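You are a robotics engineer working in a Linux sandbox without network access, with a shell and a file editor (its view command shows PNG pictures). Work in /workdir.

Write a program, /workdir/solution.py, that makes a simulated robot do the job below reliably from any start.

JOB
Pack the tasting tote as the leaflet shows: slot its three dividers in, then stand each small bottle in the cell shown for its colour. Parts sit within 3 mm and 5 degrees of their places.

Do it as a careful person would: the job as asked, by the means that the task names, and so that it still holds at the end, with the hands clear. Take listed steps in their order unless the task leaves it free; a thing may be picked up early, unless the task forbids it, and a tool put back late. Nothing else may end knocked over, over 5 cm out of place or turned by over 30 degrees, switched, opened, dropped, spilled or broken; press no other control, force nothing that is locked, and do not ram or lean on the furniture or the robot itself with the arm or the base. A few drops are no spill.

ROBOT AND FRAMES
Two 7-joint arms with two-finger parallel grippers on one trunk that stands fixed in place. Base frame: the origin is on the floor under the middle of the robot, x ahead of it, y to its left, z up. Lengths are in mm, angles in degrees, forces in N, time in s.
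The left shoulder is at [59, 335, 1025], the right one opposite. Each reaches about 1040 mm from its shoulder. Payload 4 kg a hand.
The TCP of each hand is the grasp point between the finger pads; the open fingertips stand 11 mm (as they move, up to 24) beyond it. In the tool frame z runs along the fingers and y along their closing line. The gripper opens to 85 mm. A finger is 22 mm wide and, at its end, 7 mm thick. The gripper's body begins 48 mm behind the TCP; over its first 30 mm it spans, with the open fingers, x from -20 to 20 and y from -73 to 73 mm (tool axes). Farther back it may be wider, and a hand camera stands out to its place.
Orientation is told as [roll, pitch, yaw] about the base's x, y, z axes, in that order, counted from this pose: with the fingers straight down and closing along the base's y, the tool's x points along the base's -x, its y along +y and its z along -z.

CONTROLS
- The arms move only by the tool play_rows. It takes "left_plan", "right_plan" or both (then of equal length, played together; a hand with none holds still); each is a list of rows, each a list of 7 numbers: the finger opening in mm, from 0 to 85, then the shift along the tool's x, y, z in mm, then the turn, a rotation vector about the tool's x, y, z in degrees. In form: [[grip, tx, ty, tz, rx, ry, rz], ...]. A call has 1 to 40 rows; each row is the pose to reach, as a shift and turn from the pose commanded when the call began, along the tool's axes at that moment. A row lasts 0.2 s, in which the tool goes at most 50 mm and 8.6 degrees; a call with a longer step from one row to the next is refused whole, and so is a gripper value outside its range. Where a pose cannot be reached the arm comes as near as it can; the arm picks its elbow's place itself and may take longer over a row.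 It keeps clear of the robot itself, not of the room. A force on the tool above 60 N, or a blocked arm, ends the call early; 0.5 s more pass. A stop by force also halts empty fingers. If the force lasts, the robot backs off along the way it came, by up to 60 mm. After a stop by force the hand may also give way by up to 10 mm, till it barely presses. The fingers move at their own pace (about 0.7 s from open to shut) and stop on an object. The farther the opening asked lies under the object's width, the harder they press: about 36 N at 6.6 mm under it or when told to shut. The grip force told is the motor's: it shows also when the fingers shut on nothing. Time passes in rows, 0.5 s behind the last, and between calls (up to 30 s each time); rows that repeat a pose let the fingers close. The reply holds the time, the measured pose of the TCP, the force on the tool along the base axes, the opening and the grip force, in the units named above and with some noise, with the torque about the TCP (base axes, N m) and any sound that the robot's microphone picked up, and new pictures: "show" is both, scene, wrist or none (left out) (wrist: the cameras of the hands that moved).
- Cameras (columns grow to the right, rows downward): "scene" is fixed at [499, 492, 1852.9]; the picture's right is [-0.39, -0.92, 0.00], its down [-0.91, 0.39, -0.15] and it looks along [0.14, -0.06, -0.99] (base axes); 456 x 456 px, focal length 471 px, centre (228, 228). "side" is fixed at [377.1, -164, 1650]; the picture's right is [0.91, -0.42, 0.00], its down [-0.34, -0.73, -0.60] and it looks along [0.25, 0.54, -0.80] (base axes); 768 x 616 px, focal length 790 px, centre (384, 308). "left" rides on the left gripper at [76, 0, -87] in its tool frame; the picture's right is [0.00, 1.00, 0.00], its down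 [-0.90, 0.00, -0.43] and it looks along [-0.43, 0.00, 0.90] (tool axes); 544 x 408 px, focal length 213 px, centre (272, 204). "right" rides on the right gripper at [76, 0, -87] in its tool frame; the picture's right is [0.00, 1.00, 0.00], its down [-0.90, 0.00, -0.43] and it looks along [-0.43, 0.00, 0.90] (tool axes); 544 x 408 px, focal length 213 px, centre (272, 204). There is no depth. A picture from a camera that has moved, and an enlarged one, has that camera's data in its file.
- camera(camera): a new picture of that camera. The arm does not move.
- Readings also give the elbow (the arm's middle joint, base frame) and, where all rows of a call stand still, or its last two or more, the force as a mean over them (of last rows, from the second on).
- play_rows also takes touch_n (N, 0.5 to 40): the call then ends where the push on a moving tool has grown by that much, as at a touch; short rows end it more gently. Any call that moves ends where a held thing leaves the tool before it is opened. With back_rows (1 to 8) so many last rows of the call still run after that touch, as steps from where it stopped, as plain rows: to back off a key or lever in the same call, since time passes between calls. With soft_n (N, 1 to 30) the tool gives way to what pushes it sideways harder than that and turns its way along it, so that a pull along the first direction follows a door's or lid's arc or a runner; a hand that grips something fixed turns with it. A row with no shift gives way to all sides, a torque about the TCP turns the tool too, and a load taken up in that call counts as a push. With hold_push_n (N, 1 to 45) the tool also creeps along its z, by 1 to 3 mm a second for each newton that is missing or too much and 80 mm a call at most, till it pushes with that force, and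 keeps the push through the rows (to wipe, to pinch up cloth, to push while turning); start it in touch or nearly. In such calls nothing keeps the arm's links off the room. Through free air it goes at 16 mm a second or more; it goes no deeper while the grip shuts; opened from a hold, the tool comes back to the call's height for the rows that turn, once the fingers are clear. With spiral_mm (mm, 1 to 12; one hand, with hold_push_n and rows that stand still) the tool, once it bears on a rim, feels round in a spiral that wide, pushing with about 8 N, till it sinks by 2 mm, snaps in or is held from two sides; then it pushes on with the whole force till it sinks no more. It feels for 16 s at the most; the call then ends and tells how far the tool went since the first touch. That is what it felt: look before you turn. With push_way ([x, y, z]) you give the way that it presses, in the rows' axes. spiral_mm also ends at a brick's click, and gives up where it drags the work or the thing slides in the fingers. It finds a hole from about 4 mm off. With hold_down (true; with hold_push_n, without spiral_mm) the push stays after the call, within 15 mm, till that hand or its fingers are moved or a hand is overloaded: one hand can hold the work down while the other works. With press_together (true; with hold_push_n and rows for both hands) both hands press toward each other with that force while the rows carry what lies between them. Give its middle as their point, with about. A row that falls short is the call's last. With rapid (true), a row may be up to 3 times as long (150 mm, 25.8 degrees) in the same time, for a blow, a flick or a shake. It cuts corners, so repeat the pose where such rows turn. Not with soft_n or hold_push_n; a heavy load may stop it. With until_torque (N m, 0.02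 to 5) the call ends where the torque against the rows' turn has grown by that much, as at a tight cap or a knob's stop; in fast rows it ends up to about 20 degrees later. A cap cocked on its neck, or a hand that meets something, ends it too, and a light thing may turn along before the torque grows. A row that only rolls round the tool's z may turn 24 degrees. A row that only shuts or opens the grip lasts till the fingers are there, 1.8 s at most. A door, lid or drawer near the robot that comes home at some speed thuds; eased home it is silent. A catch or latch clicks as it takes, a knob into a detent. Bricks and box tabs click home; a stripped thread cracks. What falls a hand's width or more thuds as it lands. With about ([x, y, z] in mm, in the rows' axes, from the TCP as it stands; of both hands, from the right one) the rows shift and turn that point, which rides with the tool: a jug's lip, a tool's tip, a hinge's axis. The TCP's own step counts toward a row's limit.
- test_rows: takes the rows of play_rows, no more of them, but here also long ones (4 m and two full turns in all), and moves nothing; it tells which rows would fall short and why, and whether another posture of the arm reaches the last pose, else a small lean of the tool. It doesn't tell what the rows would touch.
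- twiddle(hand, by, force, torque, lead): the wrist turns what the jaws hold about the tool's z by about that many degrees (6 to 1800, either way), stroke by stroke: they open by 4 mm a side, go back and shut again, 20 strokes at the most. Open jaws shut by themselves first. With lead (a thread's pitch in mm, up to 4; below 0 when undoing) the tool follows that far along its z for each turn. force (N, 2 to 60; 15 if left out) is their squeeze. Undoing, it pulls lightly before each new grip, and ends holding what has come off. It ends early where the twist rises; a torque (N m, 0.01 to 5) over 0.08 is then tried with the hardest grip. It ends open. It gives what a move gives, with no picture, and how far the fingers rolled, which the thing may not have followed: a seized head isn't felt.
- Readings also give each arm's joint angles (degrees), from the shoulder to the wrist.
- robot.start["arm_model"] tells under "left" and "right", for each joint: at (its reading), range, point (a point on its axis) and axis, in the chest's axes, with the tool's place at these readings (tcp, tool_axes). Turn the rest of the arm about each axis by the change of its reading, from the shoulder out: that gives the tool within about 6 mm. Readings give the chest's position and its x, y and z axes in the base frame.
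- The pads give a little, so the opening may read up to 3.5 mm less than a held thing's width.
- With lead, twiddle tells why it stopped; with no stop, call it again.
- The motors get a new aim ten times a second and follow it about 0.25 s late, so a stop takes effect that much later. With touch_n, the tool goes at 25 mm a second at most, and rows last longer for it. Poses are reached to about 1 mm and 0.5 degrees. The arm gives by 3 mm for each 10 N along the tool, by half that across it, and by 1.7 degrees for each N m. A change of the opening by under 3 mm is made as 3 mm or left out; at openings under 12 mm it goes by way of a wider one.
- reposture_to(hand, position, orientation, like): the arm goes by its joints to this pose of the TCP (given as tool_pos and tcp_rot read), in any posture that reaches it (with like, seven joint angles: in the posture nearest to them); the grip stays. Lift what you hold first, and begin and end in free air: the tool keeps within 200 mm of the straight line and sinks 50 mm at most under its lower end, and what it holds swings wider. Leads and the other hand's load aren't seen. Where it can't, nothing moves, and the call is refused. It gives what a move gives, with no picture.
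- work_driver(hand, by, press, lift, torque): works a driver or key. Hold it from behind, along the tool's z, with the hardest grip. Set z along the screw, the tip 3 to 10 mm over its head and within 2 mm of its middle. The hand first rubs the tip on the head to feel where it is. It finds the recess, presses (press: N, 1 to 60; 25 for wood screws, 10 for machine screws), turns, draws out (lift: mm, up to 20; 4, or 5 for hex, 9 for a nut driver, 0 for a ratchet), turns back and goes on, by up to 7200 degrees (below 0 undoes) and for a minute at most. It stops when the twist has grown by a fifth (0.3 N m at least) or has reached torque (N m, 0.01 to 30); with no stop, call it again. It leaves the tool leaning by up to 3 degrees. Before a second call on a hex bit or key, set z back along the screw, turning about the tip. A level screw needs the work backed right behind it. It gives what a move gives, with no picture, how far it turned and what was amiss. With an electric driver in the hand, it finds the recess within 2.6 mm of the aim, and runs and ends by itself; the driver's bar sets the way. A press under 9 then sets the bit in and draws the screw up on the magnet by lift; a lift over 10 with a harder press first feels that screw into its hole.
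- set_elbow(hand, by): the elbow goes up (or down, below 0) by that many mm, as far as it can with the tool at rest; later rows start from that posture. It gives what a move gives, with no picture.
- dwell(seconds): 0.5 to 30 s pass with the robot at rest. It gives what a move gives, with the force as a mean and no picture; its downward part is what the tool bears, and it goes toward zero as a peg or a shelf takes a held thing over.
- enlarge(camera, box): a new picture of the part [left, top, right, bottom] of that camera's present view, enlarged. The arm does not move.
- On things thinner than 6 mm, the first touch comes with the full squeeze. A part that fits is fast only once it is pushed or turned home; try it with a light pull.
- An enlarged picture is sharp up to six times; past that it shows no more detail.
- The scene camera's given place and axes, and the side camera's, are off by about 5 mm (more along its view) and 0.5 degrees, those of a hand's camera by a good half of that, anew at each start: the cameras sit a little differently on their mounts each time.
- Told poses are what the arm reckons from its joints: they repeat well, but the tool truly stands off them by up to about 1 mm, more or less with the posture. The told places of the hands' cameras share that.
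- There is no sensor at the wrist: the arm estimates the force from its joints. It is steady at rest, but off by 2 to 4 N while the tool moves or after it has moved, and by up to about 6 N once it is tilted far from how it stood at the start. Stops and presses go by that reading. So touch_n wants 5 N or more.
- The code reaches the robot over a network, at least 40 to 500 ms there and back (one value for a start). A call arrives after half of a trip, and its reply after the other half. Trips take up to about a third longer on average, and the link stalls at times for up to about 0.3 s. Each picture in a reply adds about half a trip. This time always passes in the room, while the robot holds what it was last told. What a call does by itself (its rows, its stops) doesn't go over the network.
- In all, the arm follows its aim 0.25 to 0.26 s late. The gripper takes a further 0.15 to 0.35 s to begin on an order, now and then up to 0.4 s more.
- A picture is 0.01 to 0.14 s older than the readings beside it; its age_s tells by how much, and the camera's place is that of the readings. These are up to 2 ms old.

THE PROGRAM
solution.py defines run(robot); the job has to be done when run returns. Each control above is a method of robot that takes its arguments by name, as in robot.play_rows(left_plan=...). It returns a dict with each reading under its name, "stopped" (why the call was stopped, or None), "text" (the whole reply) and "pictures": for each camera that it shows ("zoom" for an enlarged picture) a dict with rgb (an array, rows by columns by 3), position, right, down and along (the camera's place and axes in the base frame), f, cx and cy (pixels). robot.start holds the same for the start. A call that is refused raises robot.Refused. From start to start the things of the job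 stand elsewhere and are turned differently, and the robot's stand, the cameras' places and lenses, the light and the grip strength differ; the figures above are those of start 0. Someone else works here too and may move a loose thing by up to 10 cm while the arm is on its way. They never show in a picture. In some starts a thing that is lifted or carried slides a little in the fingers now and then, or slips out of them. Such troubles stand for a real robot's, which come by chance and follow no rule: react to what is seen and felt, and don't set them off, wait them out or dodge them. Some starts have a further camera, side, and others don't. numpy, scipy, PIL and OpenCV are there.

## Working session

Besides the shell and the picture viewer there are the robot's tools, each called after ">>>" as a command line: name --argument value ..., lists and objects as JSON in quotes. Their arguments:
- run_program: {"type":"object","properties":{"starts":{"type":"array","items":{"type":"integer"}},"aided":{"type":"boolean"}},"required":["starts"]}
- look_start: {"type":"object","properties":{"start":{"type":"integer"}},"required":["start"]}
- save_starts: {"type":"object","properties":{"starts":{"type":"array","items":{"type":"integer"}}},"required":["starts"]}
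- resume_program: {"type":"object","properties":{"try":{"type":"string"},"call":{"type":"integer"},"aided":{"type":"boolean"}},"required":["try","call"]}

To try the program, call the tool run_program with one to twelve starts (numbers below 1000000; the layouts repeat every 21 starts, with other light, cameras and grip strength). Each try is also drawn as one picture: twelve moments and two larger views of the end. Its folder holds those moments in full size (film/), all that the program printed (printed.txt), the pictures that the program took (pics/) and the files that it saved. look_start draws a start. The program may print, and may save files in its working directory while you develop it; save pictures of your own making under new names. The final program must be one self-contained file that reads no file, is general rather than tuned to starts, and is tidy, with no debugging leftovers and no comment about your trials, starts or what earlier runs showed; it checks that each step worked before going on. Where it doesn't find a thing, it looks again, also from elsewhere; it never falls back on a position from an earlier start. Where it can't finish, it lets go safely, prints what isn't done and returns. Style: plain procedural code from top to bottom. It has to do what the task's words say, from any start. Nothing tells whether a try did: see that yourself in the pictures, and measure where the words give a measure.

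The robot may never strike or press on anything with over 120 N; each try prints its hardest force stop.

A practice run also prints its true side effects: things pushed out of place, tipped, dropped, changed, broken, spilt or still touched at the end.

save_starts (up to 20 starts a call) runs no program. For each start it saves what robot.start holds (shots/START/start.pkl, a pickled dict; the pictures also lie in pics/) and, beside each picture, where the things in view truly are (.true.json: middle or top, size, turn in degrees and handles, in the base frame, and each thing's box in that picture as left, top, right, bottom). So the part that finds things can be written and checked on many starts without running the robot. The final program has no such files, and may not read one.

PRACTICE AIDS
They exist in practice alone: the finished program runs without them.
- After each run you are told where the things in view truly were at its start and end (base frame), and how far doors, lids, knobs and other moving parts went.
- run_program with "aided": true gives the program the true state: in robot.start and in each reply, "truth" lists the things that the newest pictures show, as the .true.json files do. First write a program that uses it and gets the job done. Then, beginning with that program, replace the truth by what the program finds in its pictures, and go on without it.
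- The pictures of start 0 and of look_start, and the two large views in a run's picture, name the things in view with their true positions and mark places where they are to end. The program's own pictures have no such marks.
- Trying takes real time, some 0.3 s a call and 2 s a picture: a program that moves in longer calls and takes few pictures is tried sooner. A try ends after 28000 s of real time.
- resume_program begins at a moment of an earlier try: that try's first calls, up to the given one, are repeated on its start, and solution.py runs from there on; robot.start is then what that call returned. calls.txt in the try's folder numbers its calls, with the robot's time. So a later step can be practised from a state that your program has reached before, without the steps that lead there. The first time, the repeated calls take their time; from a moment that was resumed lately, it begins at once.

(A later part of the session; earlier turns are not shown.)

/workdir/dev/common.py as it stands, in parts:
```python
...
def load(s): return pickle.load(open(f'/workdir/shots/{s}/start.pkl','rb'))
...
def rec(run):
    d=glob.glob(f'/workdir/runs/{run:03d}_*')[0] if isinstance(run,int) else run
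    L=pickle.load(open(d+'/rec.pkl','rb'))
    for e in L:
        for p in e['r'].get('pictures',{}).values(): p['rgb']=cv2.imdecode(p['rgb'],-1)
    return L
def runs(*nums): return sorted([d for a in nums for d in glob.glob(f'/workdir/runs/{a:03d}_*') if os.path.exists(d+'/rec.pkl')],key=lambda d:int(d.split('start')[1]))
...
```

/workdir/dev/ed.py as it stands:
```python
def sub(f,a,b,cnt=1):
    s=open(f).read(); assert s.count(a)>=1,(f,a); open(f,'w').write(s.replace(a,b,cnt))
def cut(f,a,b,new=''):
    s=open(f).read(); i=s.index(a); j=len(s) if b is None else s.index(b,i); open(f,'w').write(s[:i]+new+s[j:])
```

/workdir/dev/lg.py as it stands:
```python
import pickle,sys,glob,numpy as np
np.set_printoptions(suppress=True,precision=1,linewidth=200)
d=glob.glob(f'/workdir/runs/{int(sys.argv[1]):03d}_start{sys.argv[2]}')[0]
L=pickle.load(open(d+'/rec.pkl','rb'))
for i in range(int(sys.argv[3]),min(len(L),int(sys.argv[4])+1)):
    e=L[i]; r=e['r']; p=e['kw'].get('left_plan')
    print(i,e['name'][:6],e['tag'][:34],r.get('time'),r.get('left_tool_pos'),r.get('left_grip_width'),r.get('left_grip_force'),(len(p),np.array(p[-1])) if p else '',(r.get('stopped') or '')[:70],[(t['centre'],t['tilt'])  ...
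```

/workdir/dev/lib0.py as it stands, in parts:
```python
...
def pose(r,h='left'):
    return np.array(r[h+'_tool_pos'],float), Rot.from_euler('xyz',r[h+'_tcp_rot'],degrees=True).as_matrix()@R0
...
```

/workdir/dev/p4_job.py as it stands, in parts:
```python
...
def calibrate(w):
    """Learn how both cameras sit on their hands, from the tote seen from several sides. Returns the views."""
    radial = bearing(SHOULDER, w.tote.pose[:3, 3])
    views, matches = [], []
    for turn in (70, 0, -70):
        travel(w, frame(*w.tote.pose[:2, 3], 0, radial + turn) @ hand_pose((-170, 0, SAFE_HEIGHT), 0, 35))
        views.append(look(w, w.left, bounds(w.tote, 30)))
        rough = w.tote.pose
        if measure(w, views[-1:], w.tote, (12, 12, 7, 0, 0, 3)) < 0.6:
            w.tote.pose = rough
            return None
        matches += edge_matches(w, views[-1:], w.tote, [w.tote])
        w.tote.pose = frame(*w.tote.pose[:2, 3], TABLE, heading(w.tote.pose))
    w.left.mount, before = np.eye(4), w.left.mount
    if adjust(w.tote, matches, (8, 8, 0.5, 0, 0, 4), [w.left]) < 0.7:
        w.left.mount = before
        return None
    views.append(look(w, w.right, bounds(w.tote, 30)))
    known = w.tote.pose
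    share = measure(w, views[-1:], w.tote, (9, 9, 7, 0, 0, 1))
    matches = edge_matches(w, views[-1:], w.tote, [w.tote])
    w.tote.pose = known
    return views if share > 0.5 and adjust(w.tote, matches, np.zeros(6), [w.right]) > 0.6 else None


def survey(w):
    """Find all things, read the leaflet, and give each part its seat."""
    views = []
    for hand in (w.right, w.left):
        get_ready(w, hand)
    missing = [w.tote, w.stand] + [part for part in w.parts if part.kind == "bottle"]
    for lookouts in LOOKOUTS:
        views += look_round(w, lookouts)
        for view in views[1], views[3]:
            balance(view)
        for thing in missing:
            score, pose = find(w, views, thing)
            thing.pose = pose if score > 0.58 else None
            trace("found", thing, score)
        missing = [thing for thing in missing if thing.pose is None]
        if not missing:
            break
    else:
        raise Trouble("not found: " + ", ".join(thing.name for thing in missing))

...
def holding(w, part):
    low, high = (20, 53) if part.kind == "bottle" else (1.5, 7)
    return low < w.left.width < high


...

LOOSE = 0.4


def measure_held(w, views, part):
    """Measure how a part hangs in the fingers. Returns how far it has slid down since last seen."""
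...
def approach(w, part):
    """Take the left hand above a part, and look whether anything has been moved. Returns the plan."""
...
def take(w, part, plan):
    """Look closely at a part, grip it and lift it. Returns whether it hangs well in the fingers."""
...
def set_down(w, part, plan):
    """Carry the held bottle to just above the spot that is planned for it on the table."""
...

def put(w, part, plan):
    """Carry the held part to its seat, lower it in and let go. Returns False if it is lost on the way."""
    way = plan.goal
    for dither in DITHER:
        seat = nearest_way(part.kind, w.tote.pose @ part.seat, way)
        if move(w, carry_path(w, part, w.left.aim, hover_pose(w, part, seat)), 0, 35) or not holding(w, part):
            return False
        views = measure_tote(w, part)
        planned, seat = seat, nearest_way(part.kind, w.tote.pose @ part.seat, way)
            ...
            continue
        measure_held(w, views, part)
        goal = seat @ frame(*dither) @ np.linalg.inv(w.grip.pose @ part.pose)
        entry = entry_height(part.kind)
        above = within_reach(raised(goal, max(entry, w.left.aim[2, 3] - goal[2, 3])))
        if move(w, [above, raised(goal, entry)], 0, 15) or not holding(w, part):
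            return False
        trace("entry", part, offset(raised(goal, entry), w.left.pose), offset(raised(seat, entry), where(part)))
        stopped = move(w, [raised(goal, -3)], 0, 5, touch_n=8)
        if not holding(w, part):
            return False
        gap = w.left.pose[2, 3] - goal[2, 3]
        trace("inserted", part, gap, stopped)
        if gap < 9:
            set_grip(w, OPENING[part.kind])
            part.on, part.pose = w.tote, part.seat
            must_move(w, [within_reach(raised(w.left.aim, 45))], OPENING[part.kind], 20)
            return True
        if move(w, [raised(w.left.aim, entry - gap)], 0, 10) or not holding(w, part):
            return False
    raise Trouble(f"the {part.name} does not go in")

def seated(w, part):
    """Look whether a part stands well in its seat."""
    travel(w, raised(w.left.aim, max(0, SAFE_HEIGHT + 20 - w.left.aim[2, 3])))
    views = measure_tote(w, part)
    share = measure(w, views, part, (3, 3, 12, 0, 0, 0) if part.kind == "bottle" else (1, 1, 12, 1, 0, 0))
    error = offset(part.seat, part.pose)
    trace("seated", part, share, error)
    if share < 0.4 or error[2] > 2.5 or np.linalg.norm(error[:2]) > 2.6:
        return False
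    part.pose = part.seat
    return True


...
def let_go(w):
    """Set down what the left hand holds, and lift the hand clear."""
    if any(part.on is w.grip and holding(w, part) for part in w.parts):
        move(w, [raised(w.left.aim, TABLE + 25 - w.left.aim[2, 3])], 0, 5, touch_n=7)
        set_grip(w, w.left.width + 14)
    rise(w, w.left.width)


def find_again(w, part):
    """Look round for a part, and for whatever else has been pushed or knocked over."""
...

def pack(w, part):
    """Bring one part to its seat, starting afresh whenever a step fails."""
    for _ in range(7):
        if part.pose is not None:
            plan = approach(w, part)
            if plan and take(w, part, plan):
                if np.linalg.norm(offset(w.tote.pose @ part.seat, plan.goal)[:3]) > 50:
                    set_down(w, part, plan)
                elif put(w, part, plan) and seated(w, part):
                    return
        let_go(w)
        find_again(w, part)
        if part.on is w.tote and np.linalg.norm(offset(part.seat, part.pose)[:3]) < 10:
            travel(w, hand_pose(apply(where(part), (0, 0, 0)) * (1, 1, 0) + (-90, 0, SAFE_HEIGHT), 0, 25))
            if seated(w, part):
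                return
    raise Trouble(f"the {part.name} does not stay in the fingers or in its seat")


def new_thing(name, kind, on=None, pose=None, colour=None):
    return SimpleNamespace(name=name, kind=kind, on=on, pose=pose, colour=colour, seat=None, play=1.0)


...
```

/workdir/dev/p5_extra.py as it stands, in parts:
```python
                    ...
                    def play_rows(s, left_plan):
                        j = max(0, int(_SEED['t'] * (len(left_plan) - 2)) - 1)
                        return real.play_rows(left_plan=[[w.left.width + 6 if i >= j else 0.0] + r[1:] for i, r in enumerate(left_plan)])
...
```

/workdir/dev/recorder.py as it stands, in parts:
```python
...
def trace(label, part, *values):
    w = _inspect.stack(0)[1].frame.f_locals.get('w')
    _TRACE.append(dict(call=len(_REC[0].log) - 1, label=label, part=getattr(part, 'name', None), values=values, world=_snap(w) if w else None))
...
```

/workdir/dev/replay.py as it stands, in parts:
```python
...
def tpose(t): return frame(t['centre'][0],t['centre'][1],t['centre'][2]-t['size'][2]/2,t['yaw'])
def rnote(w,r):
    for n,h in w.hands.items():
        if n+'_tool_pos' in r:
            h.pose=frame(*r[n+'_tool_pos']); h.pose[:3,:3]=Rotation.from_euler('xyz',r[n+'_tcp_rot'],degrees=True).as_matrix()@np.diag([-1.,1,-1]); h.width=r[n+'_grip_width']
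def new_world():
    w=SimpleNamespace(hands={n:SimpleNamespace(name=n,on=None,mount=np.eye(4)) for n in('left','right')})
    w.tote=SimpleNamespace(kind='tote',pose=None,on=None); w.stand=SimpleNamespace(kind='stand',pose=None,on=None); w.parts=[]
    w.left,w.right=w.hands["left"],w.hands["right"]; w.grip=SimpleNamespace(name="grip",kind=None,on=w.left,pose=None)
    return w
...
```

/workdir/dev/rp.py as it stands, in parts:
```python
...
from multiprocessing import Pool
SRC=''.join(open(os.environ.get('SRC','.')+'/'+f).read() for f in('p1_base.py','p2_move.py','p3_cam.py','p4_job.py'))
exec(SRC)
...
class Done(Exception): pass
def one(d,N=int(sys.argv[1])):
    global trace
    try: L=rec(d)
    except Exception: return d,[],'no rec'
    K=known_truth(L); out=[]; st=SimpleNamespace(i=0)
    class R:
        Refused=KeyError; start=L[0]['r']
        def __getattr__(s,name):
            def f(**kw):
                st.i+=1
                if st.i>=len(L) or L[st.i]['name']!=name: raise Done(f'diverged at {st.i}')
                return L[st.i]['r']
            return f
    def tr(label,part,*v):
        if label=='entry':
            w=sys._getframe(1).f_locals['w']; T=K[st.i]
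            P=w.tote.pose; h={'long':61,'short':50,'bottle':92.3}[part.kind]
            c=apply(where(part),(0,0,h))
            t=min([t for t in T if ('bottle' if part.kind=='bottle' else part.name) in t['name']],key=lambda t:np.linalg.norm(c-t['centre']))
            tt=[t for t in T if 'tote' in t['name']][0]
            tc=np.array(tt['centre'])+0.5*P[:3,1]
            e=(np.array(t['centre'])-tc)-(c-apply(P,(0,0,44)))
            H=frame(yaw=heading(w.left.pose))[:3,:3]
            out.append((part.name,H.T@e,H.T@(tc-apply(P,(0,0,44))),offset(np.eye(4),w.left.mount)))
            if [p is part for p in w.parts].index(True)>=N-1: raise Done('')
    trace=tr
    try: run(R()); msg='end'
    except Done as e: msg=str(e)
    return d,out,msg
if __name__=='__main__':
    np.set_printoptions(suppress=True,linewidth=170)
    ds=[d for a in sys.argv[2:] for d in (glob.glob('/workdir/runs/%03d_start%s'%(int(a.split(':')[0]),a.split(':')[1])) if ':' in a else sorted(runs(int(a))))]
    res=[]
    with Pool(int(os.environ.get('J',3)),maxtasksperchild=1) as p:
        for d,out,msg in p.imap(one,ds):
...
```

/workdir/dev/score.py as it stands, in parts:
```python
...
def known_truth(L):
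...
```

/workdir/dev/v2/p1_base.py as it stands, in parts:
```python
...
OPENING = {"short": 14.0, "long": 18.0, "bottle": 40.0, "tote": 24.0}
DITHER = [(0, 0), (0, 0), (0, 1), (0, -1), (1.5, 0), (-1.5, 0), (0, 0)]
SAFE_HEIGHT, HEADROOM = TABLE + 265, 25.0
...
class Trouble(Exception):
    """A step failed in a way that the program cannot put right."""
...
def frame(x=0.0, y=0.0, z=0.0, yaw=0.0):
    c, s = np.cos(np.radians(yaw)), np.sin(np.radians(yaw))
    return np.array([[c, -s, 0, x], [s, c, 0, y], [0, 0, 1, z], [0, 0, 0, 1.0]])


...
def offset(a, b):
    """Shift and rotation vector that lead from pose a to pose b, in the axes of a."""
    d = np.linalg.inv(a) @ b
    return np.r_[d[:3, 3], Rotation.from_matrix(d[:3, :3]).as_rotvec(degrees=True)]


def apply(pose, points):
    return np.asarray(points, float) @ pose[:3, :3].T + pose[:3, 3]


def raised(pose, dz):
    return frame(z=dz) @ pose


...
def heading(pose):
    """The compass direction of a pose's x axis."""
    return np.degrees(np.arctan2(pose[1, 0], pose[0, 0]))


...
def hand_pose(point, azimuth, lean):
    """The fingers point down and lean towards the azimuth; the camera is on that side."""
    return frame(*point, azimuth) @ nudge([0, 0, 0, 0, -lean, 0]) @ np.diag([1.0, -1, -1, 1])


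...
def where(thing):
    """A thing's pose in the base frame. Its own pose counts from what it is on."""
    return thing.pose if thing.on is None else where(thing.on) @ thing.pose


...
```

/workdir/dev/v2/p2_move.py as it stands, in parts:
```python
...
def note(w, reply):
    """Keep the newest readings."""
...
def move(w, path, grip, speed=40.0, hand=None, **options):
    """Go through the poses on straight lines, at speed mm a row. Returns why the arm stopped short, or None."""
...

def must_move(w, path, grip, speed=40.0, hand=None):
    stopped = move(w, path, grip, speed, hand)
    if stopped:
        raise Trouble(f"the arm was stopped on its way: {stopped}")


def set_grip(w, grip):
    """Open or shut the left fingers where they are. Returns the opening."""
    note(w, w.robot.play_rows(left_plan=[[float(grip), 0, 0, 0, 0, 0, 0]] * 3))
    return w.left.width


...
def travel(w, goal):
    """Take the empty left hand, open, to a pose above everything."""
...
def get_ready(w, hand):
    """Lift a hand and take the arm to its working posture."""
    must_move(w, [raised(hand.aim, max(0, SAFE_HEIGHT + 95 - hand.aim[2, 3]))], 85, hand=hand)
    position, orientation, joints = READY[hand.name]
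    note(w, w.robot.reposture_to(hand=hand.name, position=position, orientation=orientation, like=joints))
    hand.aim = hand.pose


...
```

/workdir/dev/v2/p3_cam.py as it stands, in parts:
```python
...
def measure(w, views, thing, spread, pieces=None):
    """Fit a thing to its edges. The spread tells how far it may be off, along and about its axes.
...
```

```bash
cd /workdir/dev; cat > t21.py <<'E'
from replay import *
from score import known_truth
rows=[]
for d in runs(*map(int,sys.argv[1:])):
    try: TR=pickle.load(open(d+'/trace.pkl','rb'))
    except Exception: continue
    L=pickle.load(open(d+'/rec.pkl','rb')); K=known_truth(L); w=new_world()
    if not K[-1]: continue
    for t in TR:
        if t['label']!='inserted' or 'bottle' not in t['part'] or t['values'][0]>9: continue
        i=t['call']; rnote(w,L[i]['r']); H=frame(yaw=heading(w.left.pose))[:3,:3]
        p=[(p,seat) for (nm,k),(p,on,seat) in t['world']['things'].items() if on=='grip'][0]
        row=[]
        for j in (i-1,i,i+1,i+2):
            T=K[j]; tt=[x for x in T if 'tote' in x['name']][0]
            x=min([x for x in T if 'bottle' in x['name']],key=lambda x:np.linalg.norm(np.array(x['centre'][:2])-p[0][:2,3]))
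            row+=list((H.T@(x['centre']-(tpose(tt)@frame(y=.5)@p[1])[:3,3]))[:2])
        s=[u for u in TR if u['call']>i and u['label']=='seated'][:1]
        m=(H.T@(s[0]['world']['things'][('tote',0)][0]@p[1])[:3,:3]@s[0]['values'][1][:3])[:2] if s else (np.nan,)*2
        rows.append(row+list(m)+[t['values'][0],np.degrees(np.arccos(-w.left.pose[2,2]))])
R=np.array(rows); print(len(R)); print('entry, down, opened, lifted, seen, gap, lean'); print(np.nanmean(R,0).round(2)); print(np.nanstd(R,0).round(2))
n=np.hypot(R[:,6],R[:,7]); print('final norm pct',np.percentile(n,[50,90,97,100]).round(1))
n=np.hypot(R[:,8],R[:,9]); print('seen norm pct',np.nanpercentile(n,[50,90,97,100]).round(1))
print('seen-true',np.nanmean(R[:,8:10]-R[:,6:8],0).round(2),np.nanstd(R[:,8:10]-R[:,6:8],0).round(2))
for lo,hi in((-9,-1.5),(-1.5,-.5),(-.5,.5),(.5,9)):
    k=(R[:,10]>lo)&(R[:,10]<=hi); print(lo,hi,k.sum(),np.nanmean(R[k],0).round(2))
E
python t21.py 18 26 27 28
```

```text
145
entry, down, opened, lifted, seen, gap, lean
[-0.43 -0.24 -0.1  -0.25  0.12 -0.26  0.12 -0.26  0.19 -0.12 -0.02 25.69]
[0.75 0.84 0.67 0.87 0.9  1.03 0.9  1.03 0.78 0.86 0.62 1.97]
final norm pct [1.1 2.1 2.5 3.7]
seen norm pct [0.9 1.9 2.5 2.8]
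seen-true [0.07 0.14] [0.46 0.47]
-9 -1.5 0 [nan nan nan nan nan nan nan nan nan nan nan nan]
-1.5 -0.5 27 [-0.52 -0.9  -0.27 -0.87 -0.34 -0.97 -0.34 -0.97 -0.17 -0.72 -0.7  25.77]
-0.5 0.5 93 [-0.51 -0.2  -0.19 -0.17  0.15 -0.18  0.15 -0.18  0.24 -0.05 -0.07 25.75]
0.5 9 25 [-0.02  0.31  0.4   0.14  0.5   0.2   0.5   0.2   0.39  0.25  0.9  25.38]/workdir/dev/t21.py:26: RuntimeWarning: Mean of empty slice
  k=(R[:,10]>lo)&(R[:,10]<=hi); print(lo,hi,k.sum(),np.nanmean(R[k],0).round(2))
```

```bash
cd /workdir/dev; cat p1_base.py p2_move.py > ../solution.py; cat >> ../solution.py <<'E'

def run(robot):
    np.set_printoptions(suppress=True,precision=2,linewidth=200)
    w = SimpleNamespace(robot=robot)
    w.left, w.right = (SimpleNamespace(name=name, on=None, mount=np.eye(4)) for name in ("left", "right"))
    note(w, robot.start)
    for hand in (w.left, w.right): hand.aim = hand.pose
    get_ready(w, w.right); get_ready(w, w.left)
    rng=np.random.default_rng(0); out=[]
    for k in range(40):
        goal=hand_pose((rng.uniform(600,780),rng.uniform(250,450),1010),rng.uniform(-40,40),25)
        travel(w,raised(goal,25)); move(w,[goal],85,10)
        E=[offset(goal,w.left.pose)]; C=[]
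        for j in range(3):
            d=offset(w.left.pose,goal)*(1.0 if k%2 else 0.6); p0=w.left.pose
            note(w,robot.play_rows(left_plan=[[85.0,*d.tolist()]]*3))
            C.append((d,offset(p0,w.left.pose)))
            E.append(offset(goal,w.left.pose))
        w.left.aim=w.left.pose
        out.append((E,C))
    import pickle; pickle.dump(out,open('exp.pkl','wb'))
    for r in (0,1):
        E=np.array([o[0] for o in out[r::2]]); print(np.sqrt((E**2).mean(0)))
E
```

```text
(no output)
```

>>> run_program --starts '[81]' --aided true

```text
start 81: the program ran to its end; ended at 318 s after 204 calls; force stops 0; side effects: none; picture: runs/029_start81/film.png
truly, at the start (base frame, mm): tasting tote middle [605.0, 335.0, 784.0], turned -106.0 degrees; short divider middle [648.0, 550.0, 798.0], turned 8.0 degrees; short divider middle [654.0, 506.0, 798.0], turned 8.0 degrees; long divider middle [642.0, 595.0, 809.0], turned 8.0 degrees; small elderberry bottle middle [611.0, -42.0, 832.0], turned 8.0 degrees; small gooseberry bottle middle [627.0, 34.0, 832.0], turned -14.0 degrees; small raspberry bottle middle [813.0, 78.0, 832.0], turned -103.0 degrees; small dandelion bottle middle [823.0, 284.0, 832.0], turned -10.0 degrees; small blueberry bottle middle [570.0, 153.0, 832.0], turned -135.0 degrees; small rosehip bottle middle [696.0, 139.0, 832.0], turned -130.0 degrees
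truly, at the end (base frame, mm): tasting tote middle [605.0, 335.0, 784.0], turned -106.0 degrees; short divider middle [648.0, 550.0, 798.0], turned 8.0 degrees; short divider middle [654.0, 506.0, 798.0], turned 8.0 degrees; long divider middle [642.0, 595.0, 809.0], turned 8.0 degrees; small elderberry bottle middle [611.0, -42.0, 832.0], turned 8.0 degrees; small gooseberry bottle middle [627.0, 34.0, 832.0], turned -14.0 degrees; small raspberry bottle middle [813.0, 78.0, 832.0], turned -103.0 degrees; small dandelion bottle middle [823.0, 284.0, 832.0], turned -10.0 degrees; small blueberry bottle middle [570.0, 153.0, 832.0], turned -135.0 degrees; small rosehip bottle middle [696.0, 139.0, 832.0], turned -130.0 degrees; divider stand middle [648.0, 549.0, 754.0], turned -82.0 degrees; leaflet middle [983.0, 283.0, 873.0], turned -90.0 degrees
[[0.39 0.41 0.39 0.17 0.17 0.18]
 [0.28 0.35 0.39 0.14 0.14 0.14]
 [0.36 0.46 0.4  0.15 0.14 0.12]
 [0.28 0.23 0.34 0.21 0.19 0.16]]
[[0.44 0.4  0.41 0.22 0.18 0.19]
 [0.4  0.27 0.3  0.17 0.22 0.2 ]
 [0.37 0.43 0.41 0.23 0.17 0.2 ]
 [0.27 0.46 0.3  0.27 0.18 0.17]]
```

```bash
cd /workdir/dev; cat > /tmp/e.py <<'E'
import sys; sys.path.insert(0,'/workdir/dev')
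from ed import *
f='p2_move.py'
cut(f,'def must_move(','def set_grip(','''def must_move(w, path, grip, speed=40.0, hand=None):
    """Move an empty hand. Late word of a part that has left it is no reason to stop."""
    stopped = move(w, path, grip, speed, hand)
    if stopped and "left the tool" in stopped:
        stopped = move(w, path[-1:], grip, speed, hand)
    if stopped:
        raise Trouble(f"the arm was stopped on its way: {stopped}")


''')
f='p1_base.py'
sub(f,'DITHER = [(0, 0), (0, 0), (0, 1), (0, -1), (1.5, 0), (-1.5, 0), (0, 0)]','''DITHER = [(0, 0), (0, 0), (0, 1.2), (0, -1.2), (2, 0), (-2, 0), (2, 1.5), (-2, -1.5), (2, -1.5), (-2, 1.5),
          (3.5, 0), (-3.5, 0)]''')
f='p4_job.py'
sub(f,'LOOSE)','0.4)')
sub(f,'LOOSE = 0.4\n\n\n','')
sub(f,'''def put(w, part, plan):''','''def lower(w, part, goal):
    """Lower the held part till it is home or meets something. Returns how far above the goal the tool stays.

    Every move ends a little off, so a bottle is kept just off the floor till it hangs over the cell's middle."""
    bottom = (w.grip.pose @ part.pose)[:3, 3]
    for _ in range(5):
        stopped = move(w, [raised(goal, 1 if part.kind == "bottle" else -3)], 0, 5, touch_n=8)
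        miss = apply(w.left.pose, bottom) - apply(goal, bottom)
        if stopped or part.kind != "bottle" or np.linalg.norm(miss[:2]) < 0.7:
            break
    trace("inserted", part, w.left.pose[2, 3] - goal[2, 3], stopped, miss, _)
    return w.left.pose[2, 3] - goal[2, 3]


def put(w, part, plan):''')
cut(f,'''        stopped = move(w, [raised(goal, -3)], 0, 5, touch_n=8)''','''        if gap < 9:''','''        gap = lower(w, part, goal)
        if not holding(w, part):
            return False
''')
sub(f,'''    share = measure(w, views, part, (3, 3, 12, 0, 0, 0) if part.kind == "bottle" else (1, 1, 12, 1, 0, 0))
''','''    part.pose = raised(part.seat, 5)
    share = measure(w, views, part, (3, 3, 7, 0, 0, 0) if part.kind == "bottle" else (1, 1, 7, 1, 0, 0))
''')
sub(f,'np.linalg.norm(error[:2]) > 2.6','np.linalg.norm(error[:2]) > 2.5')
cut(f,'def pack(w, part):','def new_thing(','''def attempt(w, part):
    """Try once to bring a part from where it was last seen to its seat. Returns whether it is there."""
    if part.on is w.tote and np.linalg.norm(offset(part.seat, part.pose)[:3]) < 10:
        travel(w, hand_pose(where(part)[:3, 3] * (1, 1, 0) + (-90, 0, SAFE_HEIGHT), 0, 25))
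        if seated(w, part):
            return True
    plan = approach(w, part)
    if not plan or not take(w, part, plan):
        return False
    if np.linalg.norm(offset(w.tote.pose @ part.seat, plan.goal)[:3]) > 50:
        set_down(w, part, plan)
        return False
    return put(w, part, plan) and seated(w, part)


def pack(w, part):
    """Bring one part to its seat, starting afresh whenever a step fails."""
    troubles = []
    for _ in range(8):
        try:
            if part.pose is not None and attempt(w, part):
                return
        except Trouble as trouble:
            trace("trouble", part, str(trouble))
            troubles.append(trouble)
            if len(troubles) > 2:
                raise
        let_go(w)
        find_again(w, part)
    raise Trouble(f"the {part.name} does not stay in the fingers or in its seat")


''')
sub(f,', seat=None, play=1.0)',', seat=None)')
cut(f,'''    try:
        survey(w)''',None,'''    try:
        try:
            survey(w)
            for part in w.parts:
                pack(w, part)
                done += 1
        finally:
            let_go(w)
        print("The tote is packed.")
    except (Trouble, robot.Refused) as trouble:
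        print(f"Stopped, because {trouble}. Not packed: {', '.join(part.name for part in w.parts[done:])}.")
''')
sub(f,'''    known = w.tote.pose
''','''    measured = w.tote.pose
''')
sub(f,'    w.tote.pose = known\n','    w.tote.pose = measured\n')
f='rp.py'
sub(f,'''    trace=tr
''','''    trace=tr
    global move,carry_path
    carry_path=lambda w,part,start,goal:[goal]
    def move(w,path,grip,speed=40,hand=None,**o):
        hand=hand or w.left
        while True:
            r=w.robot.play_rows(); note(w,r); hand.aim=hand.pose
            if r['stopped'] or len(list(L[st.i]['kw'].values())[0])<40: return r['stopped']
''')
E
python /tmp/e.py; sh build.sh; export OMP_NUM_THREADS=1 J=2; OUT=/tmp/rp1.pkl python rp.py 3 28:82 26 18:60 18:58 18:64| grep -v Stopped
```

```text
1455 ../solution.py
028_start82 [-0.5 -0.2  0.3] [ 0.1 -1.1  0.9] diverged at 78
026_start55 [-1.2  0.5  1.3] [-1.9  0.4 -0.8] [-1.6  0.6  0.9] 
026_start70 [-1.6 -0.1 -0.8] [-0.7 -0.2 -1.1] [ 0.3 -0.5  0.2] 
026_start71 [-1.   1.1  0.5] [-1.2  0.7  0. ] [0.4 1.  0.9] 
026_start73 [-1.9  0.6 -2. ] [ 0.6 -0.4 -0.1] [-2.2  0.2 -0.5] 
026_start75 [ 0.3  1.6 -0.5] [ 0.4  0.5 -0.4] [-0.2  0.2 -0.8] 
026_start76 [ 0.3  0.9 -0.3] [-1.6  1.5  1.3] [0.9 0.6 0.6] 
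026_start77 [-1.  -0.1 -1.6] [-1.6 -0.1  0.4] [-0.  -0.7  0.3] 
026_start78 [-0.1 -0.1 -1.1] [-1.3  0.2 -1.5] [ 1.4  0.9 -0.3] 
026_start79 [0.6 0.7 0. ] [ 0.1  0.1 -1. ] [-1.8  0.6  1. ] 
018_start60 [-0.8 -0.5  0.2] [-0.7 -1.  -0.1] diverged at 78
018_start58 [-0.3  0.5 -0.8] [-0.2  0.3 -1.1] [-0.3 -0.2  0.6] 
018_start64 [-0.  -0.2 -0.3] [-0.4 -1.   0.5] [ 0.3 -0.3  0.2] 
short 29 mean [-0.73  0.2  -0.24] sd [0.82 0.66 0.86] max [2.2 1.6 2. ]
long 8 mean [0.36 0.13 0.21] sd [0.53 0.61 0.49] max [1.4 1.  0.9]
```

```bash
cd /workdir/dev; python - <<'E'
from ed import *
sub('rp.py',"    def tr(label,part,*v):\n","    def tr(label,part,*v):\n        if os.environ.get('V'): print(st.i,label,part.name,*[np.round(x,2) if isinstance(x,(float,np.ndarray)) else x for x in v])\n")
E
V=1 OUT=/tmp/rp1.pkl python rp.py 3 28:82 | tail -22; python lg.py 28 82 75 80
```

```text
34 tote short divider 0.85
34 held short divider 0.65 [-0.62  0.   -0.75  0.   -0.01  0.  ]
35 entry short divider [-0.65  0.12 -0.76 -0.08 -0.03 -0.26] [-0.77 -0.29  0.7  -0.1   0.03  0.25]
36 inserted short divider -0.6 None [ 0.08 -1.03 -0.6 ] 0
42 tote short divider 0.89
42 seated short divider 0.86 [ 0.1  -0.11 -0.4  -0.23 -0.    0.  ]
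45 standing short divider 0.53
47 standing short divider 0.61
53 centred short divider 0.85 [ 2.54 -0.82 -0.22 -0.04  0.17  0.02]
53 held short divider 0.68 [ 1.02  0.    0.08  0.    0.15 -0.  ]
56 tote short divider 0.87
56 held short divider 0.74 [-0.7  -0.   -0.52  0.   -0.06 -0.  ]
57 entry short divider [ 0.23  0.04 -0.09 -0.38 -0.19 -0.27] [-0.11 -0.74  0.11 -0.4   0.19  0.24]
58 inserted short divider -0.79 None [-0.49 -0.07 -0.79] 0
64 tote short divider 0.93
64 seated short divider 0.83 [ 0.55  0.83 -0.47  0.31 -0.    0.  ]
67 standing long divider 0.68
69 standing long divider 0.89
75 centred long divider 0.88 [ 2.43 -0.86 -0.32 -0.04  0.2  -0.09]
75 held long divider 0.81 [-0.   -0.   -0.96  0.    0.54 -0.  ]
028_start82 [-0.5 -0.2  0.3] [ 0.1 -1.1  0.9] diverged at 78
short 2 mean [-0.2  -0.66  0.6 ] sd [0.31 0.47 0.29] max [0.5 1.1 0.9]
75 enlarg look<take<pack<run<run None None None None   []
76 play_r move<put<pack<run<run 133.8 [707.0, 410.3, 989.1] 4.1 38.8 (23, array([  0. ,  43.5, 288.4, -92.2,   2.6,   0.3, -30.9]))  []
77 camera look<look<measure_tote<put<pack None None None None   []
78 enlarg look<measure_tote<put<pack<run None None None None   []
79 play_r move<put<pack<run<run 137.0 [707.7, 409.2, 973.9] 4.1 38.5 (10, array([  0. ,  -1.2,   0.3,  15.1,   4. ,  -0. , -44.8]))  []
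80 play_r move<put<pack<run<run 139.5 [707.1, 410.6, 942.0] 4.1 38.7 (25, array([  0. ,  -9.5,  -0.4, 110.4,  -0. ,  -0. ,  -0. ])) stopped in row 10 (left hand): the force on the tool changed by as muc []
```

```bash
cd /workdir/dev; python - <<'E'
from ed import *
sub('rp.py',"                if st.i>=len(L) or","""                if st.i<len(L) and {name,L[st.i]['name']}=={'camera','enlarge'}:
                    return dict(pictures={k:list(L[st.i]['r']['pictures'].values())[0] for k in('zoom','left','right')})
                if st.i>=len(L) or""")
E
export OMP_NUM_THREADS=1 J=2;  OUT=/tmp/rp1.pkl python rp.py 3 28:82 18:60
```

```text
028_start82 [-0.5 -0.2  0.3] [ 0.1 -1.1  0.9] [-3.4 -1.2  1.6] 
018_start60 [-0.8 -0.5  0.2] [-0.7 -1.  -0.1] [-0.6 -0.5  1. ] 
short 4 mean [-0.48 -0.71  0.32] sd [0.36 0.38 0.37] max [0.8 1.1 0.9]
long 2 mean [-1.99 -0.87  1.29] sd [1.44 0.36 0.34] max [3.4 1.2 1.6]
```

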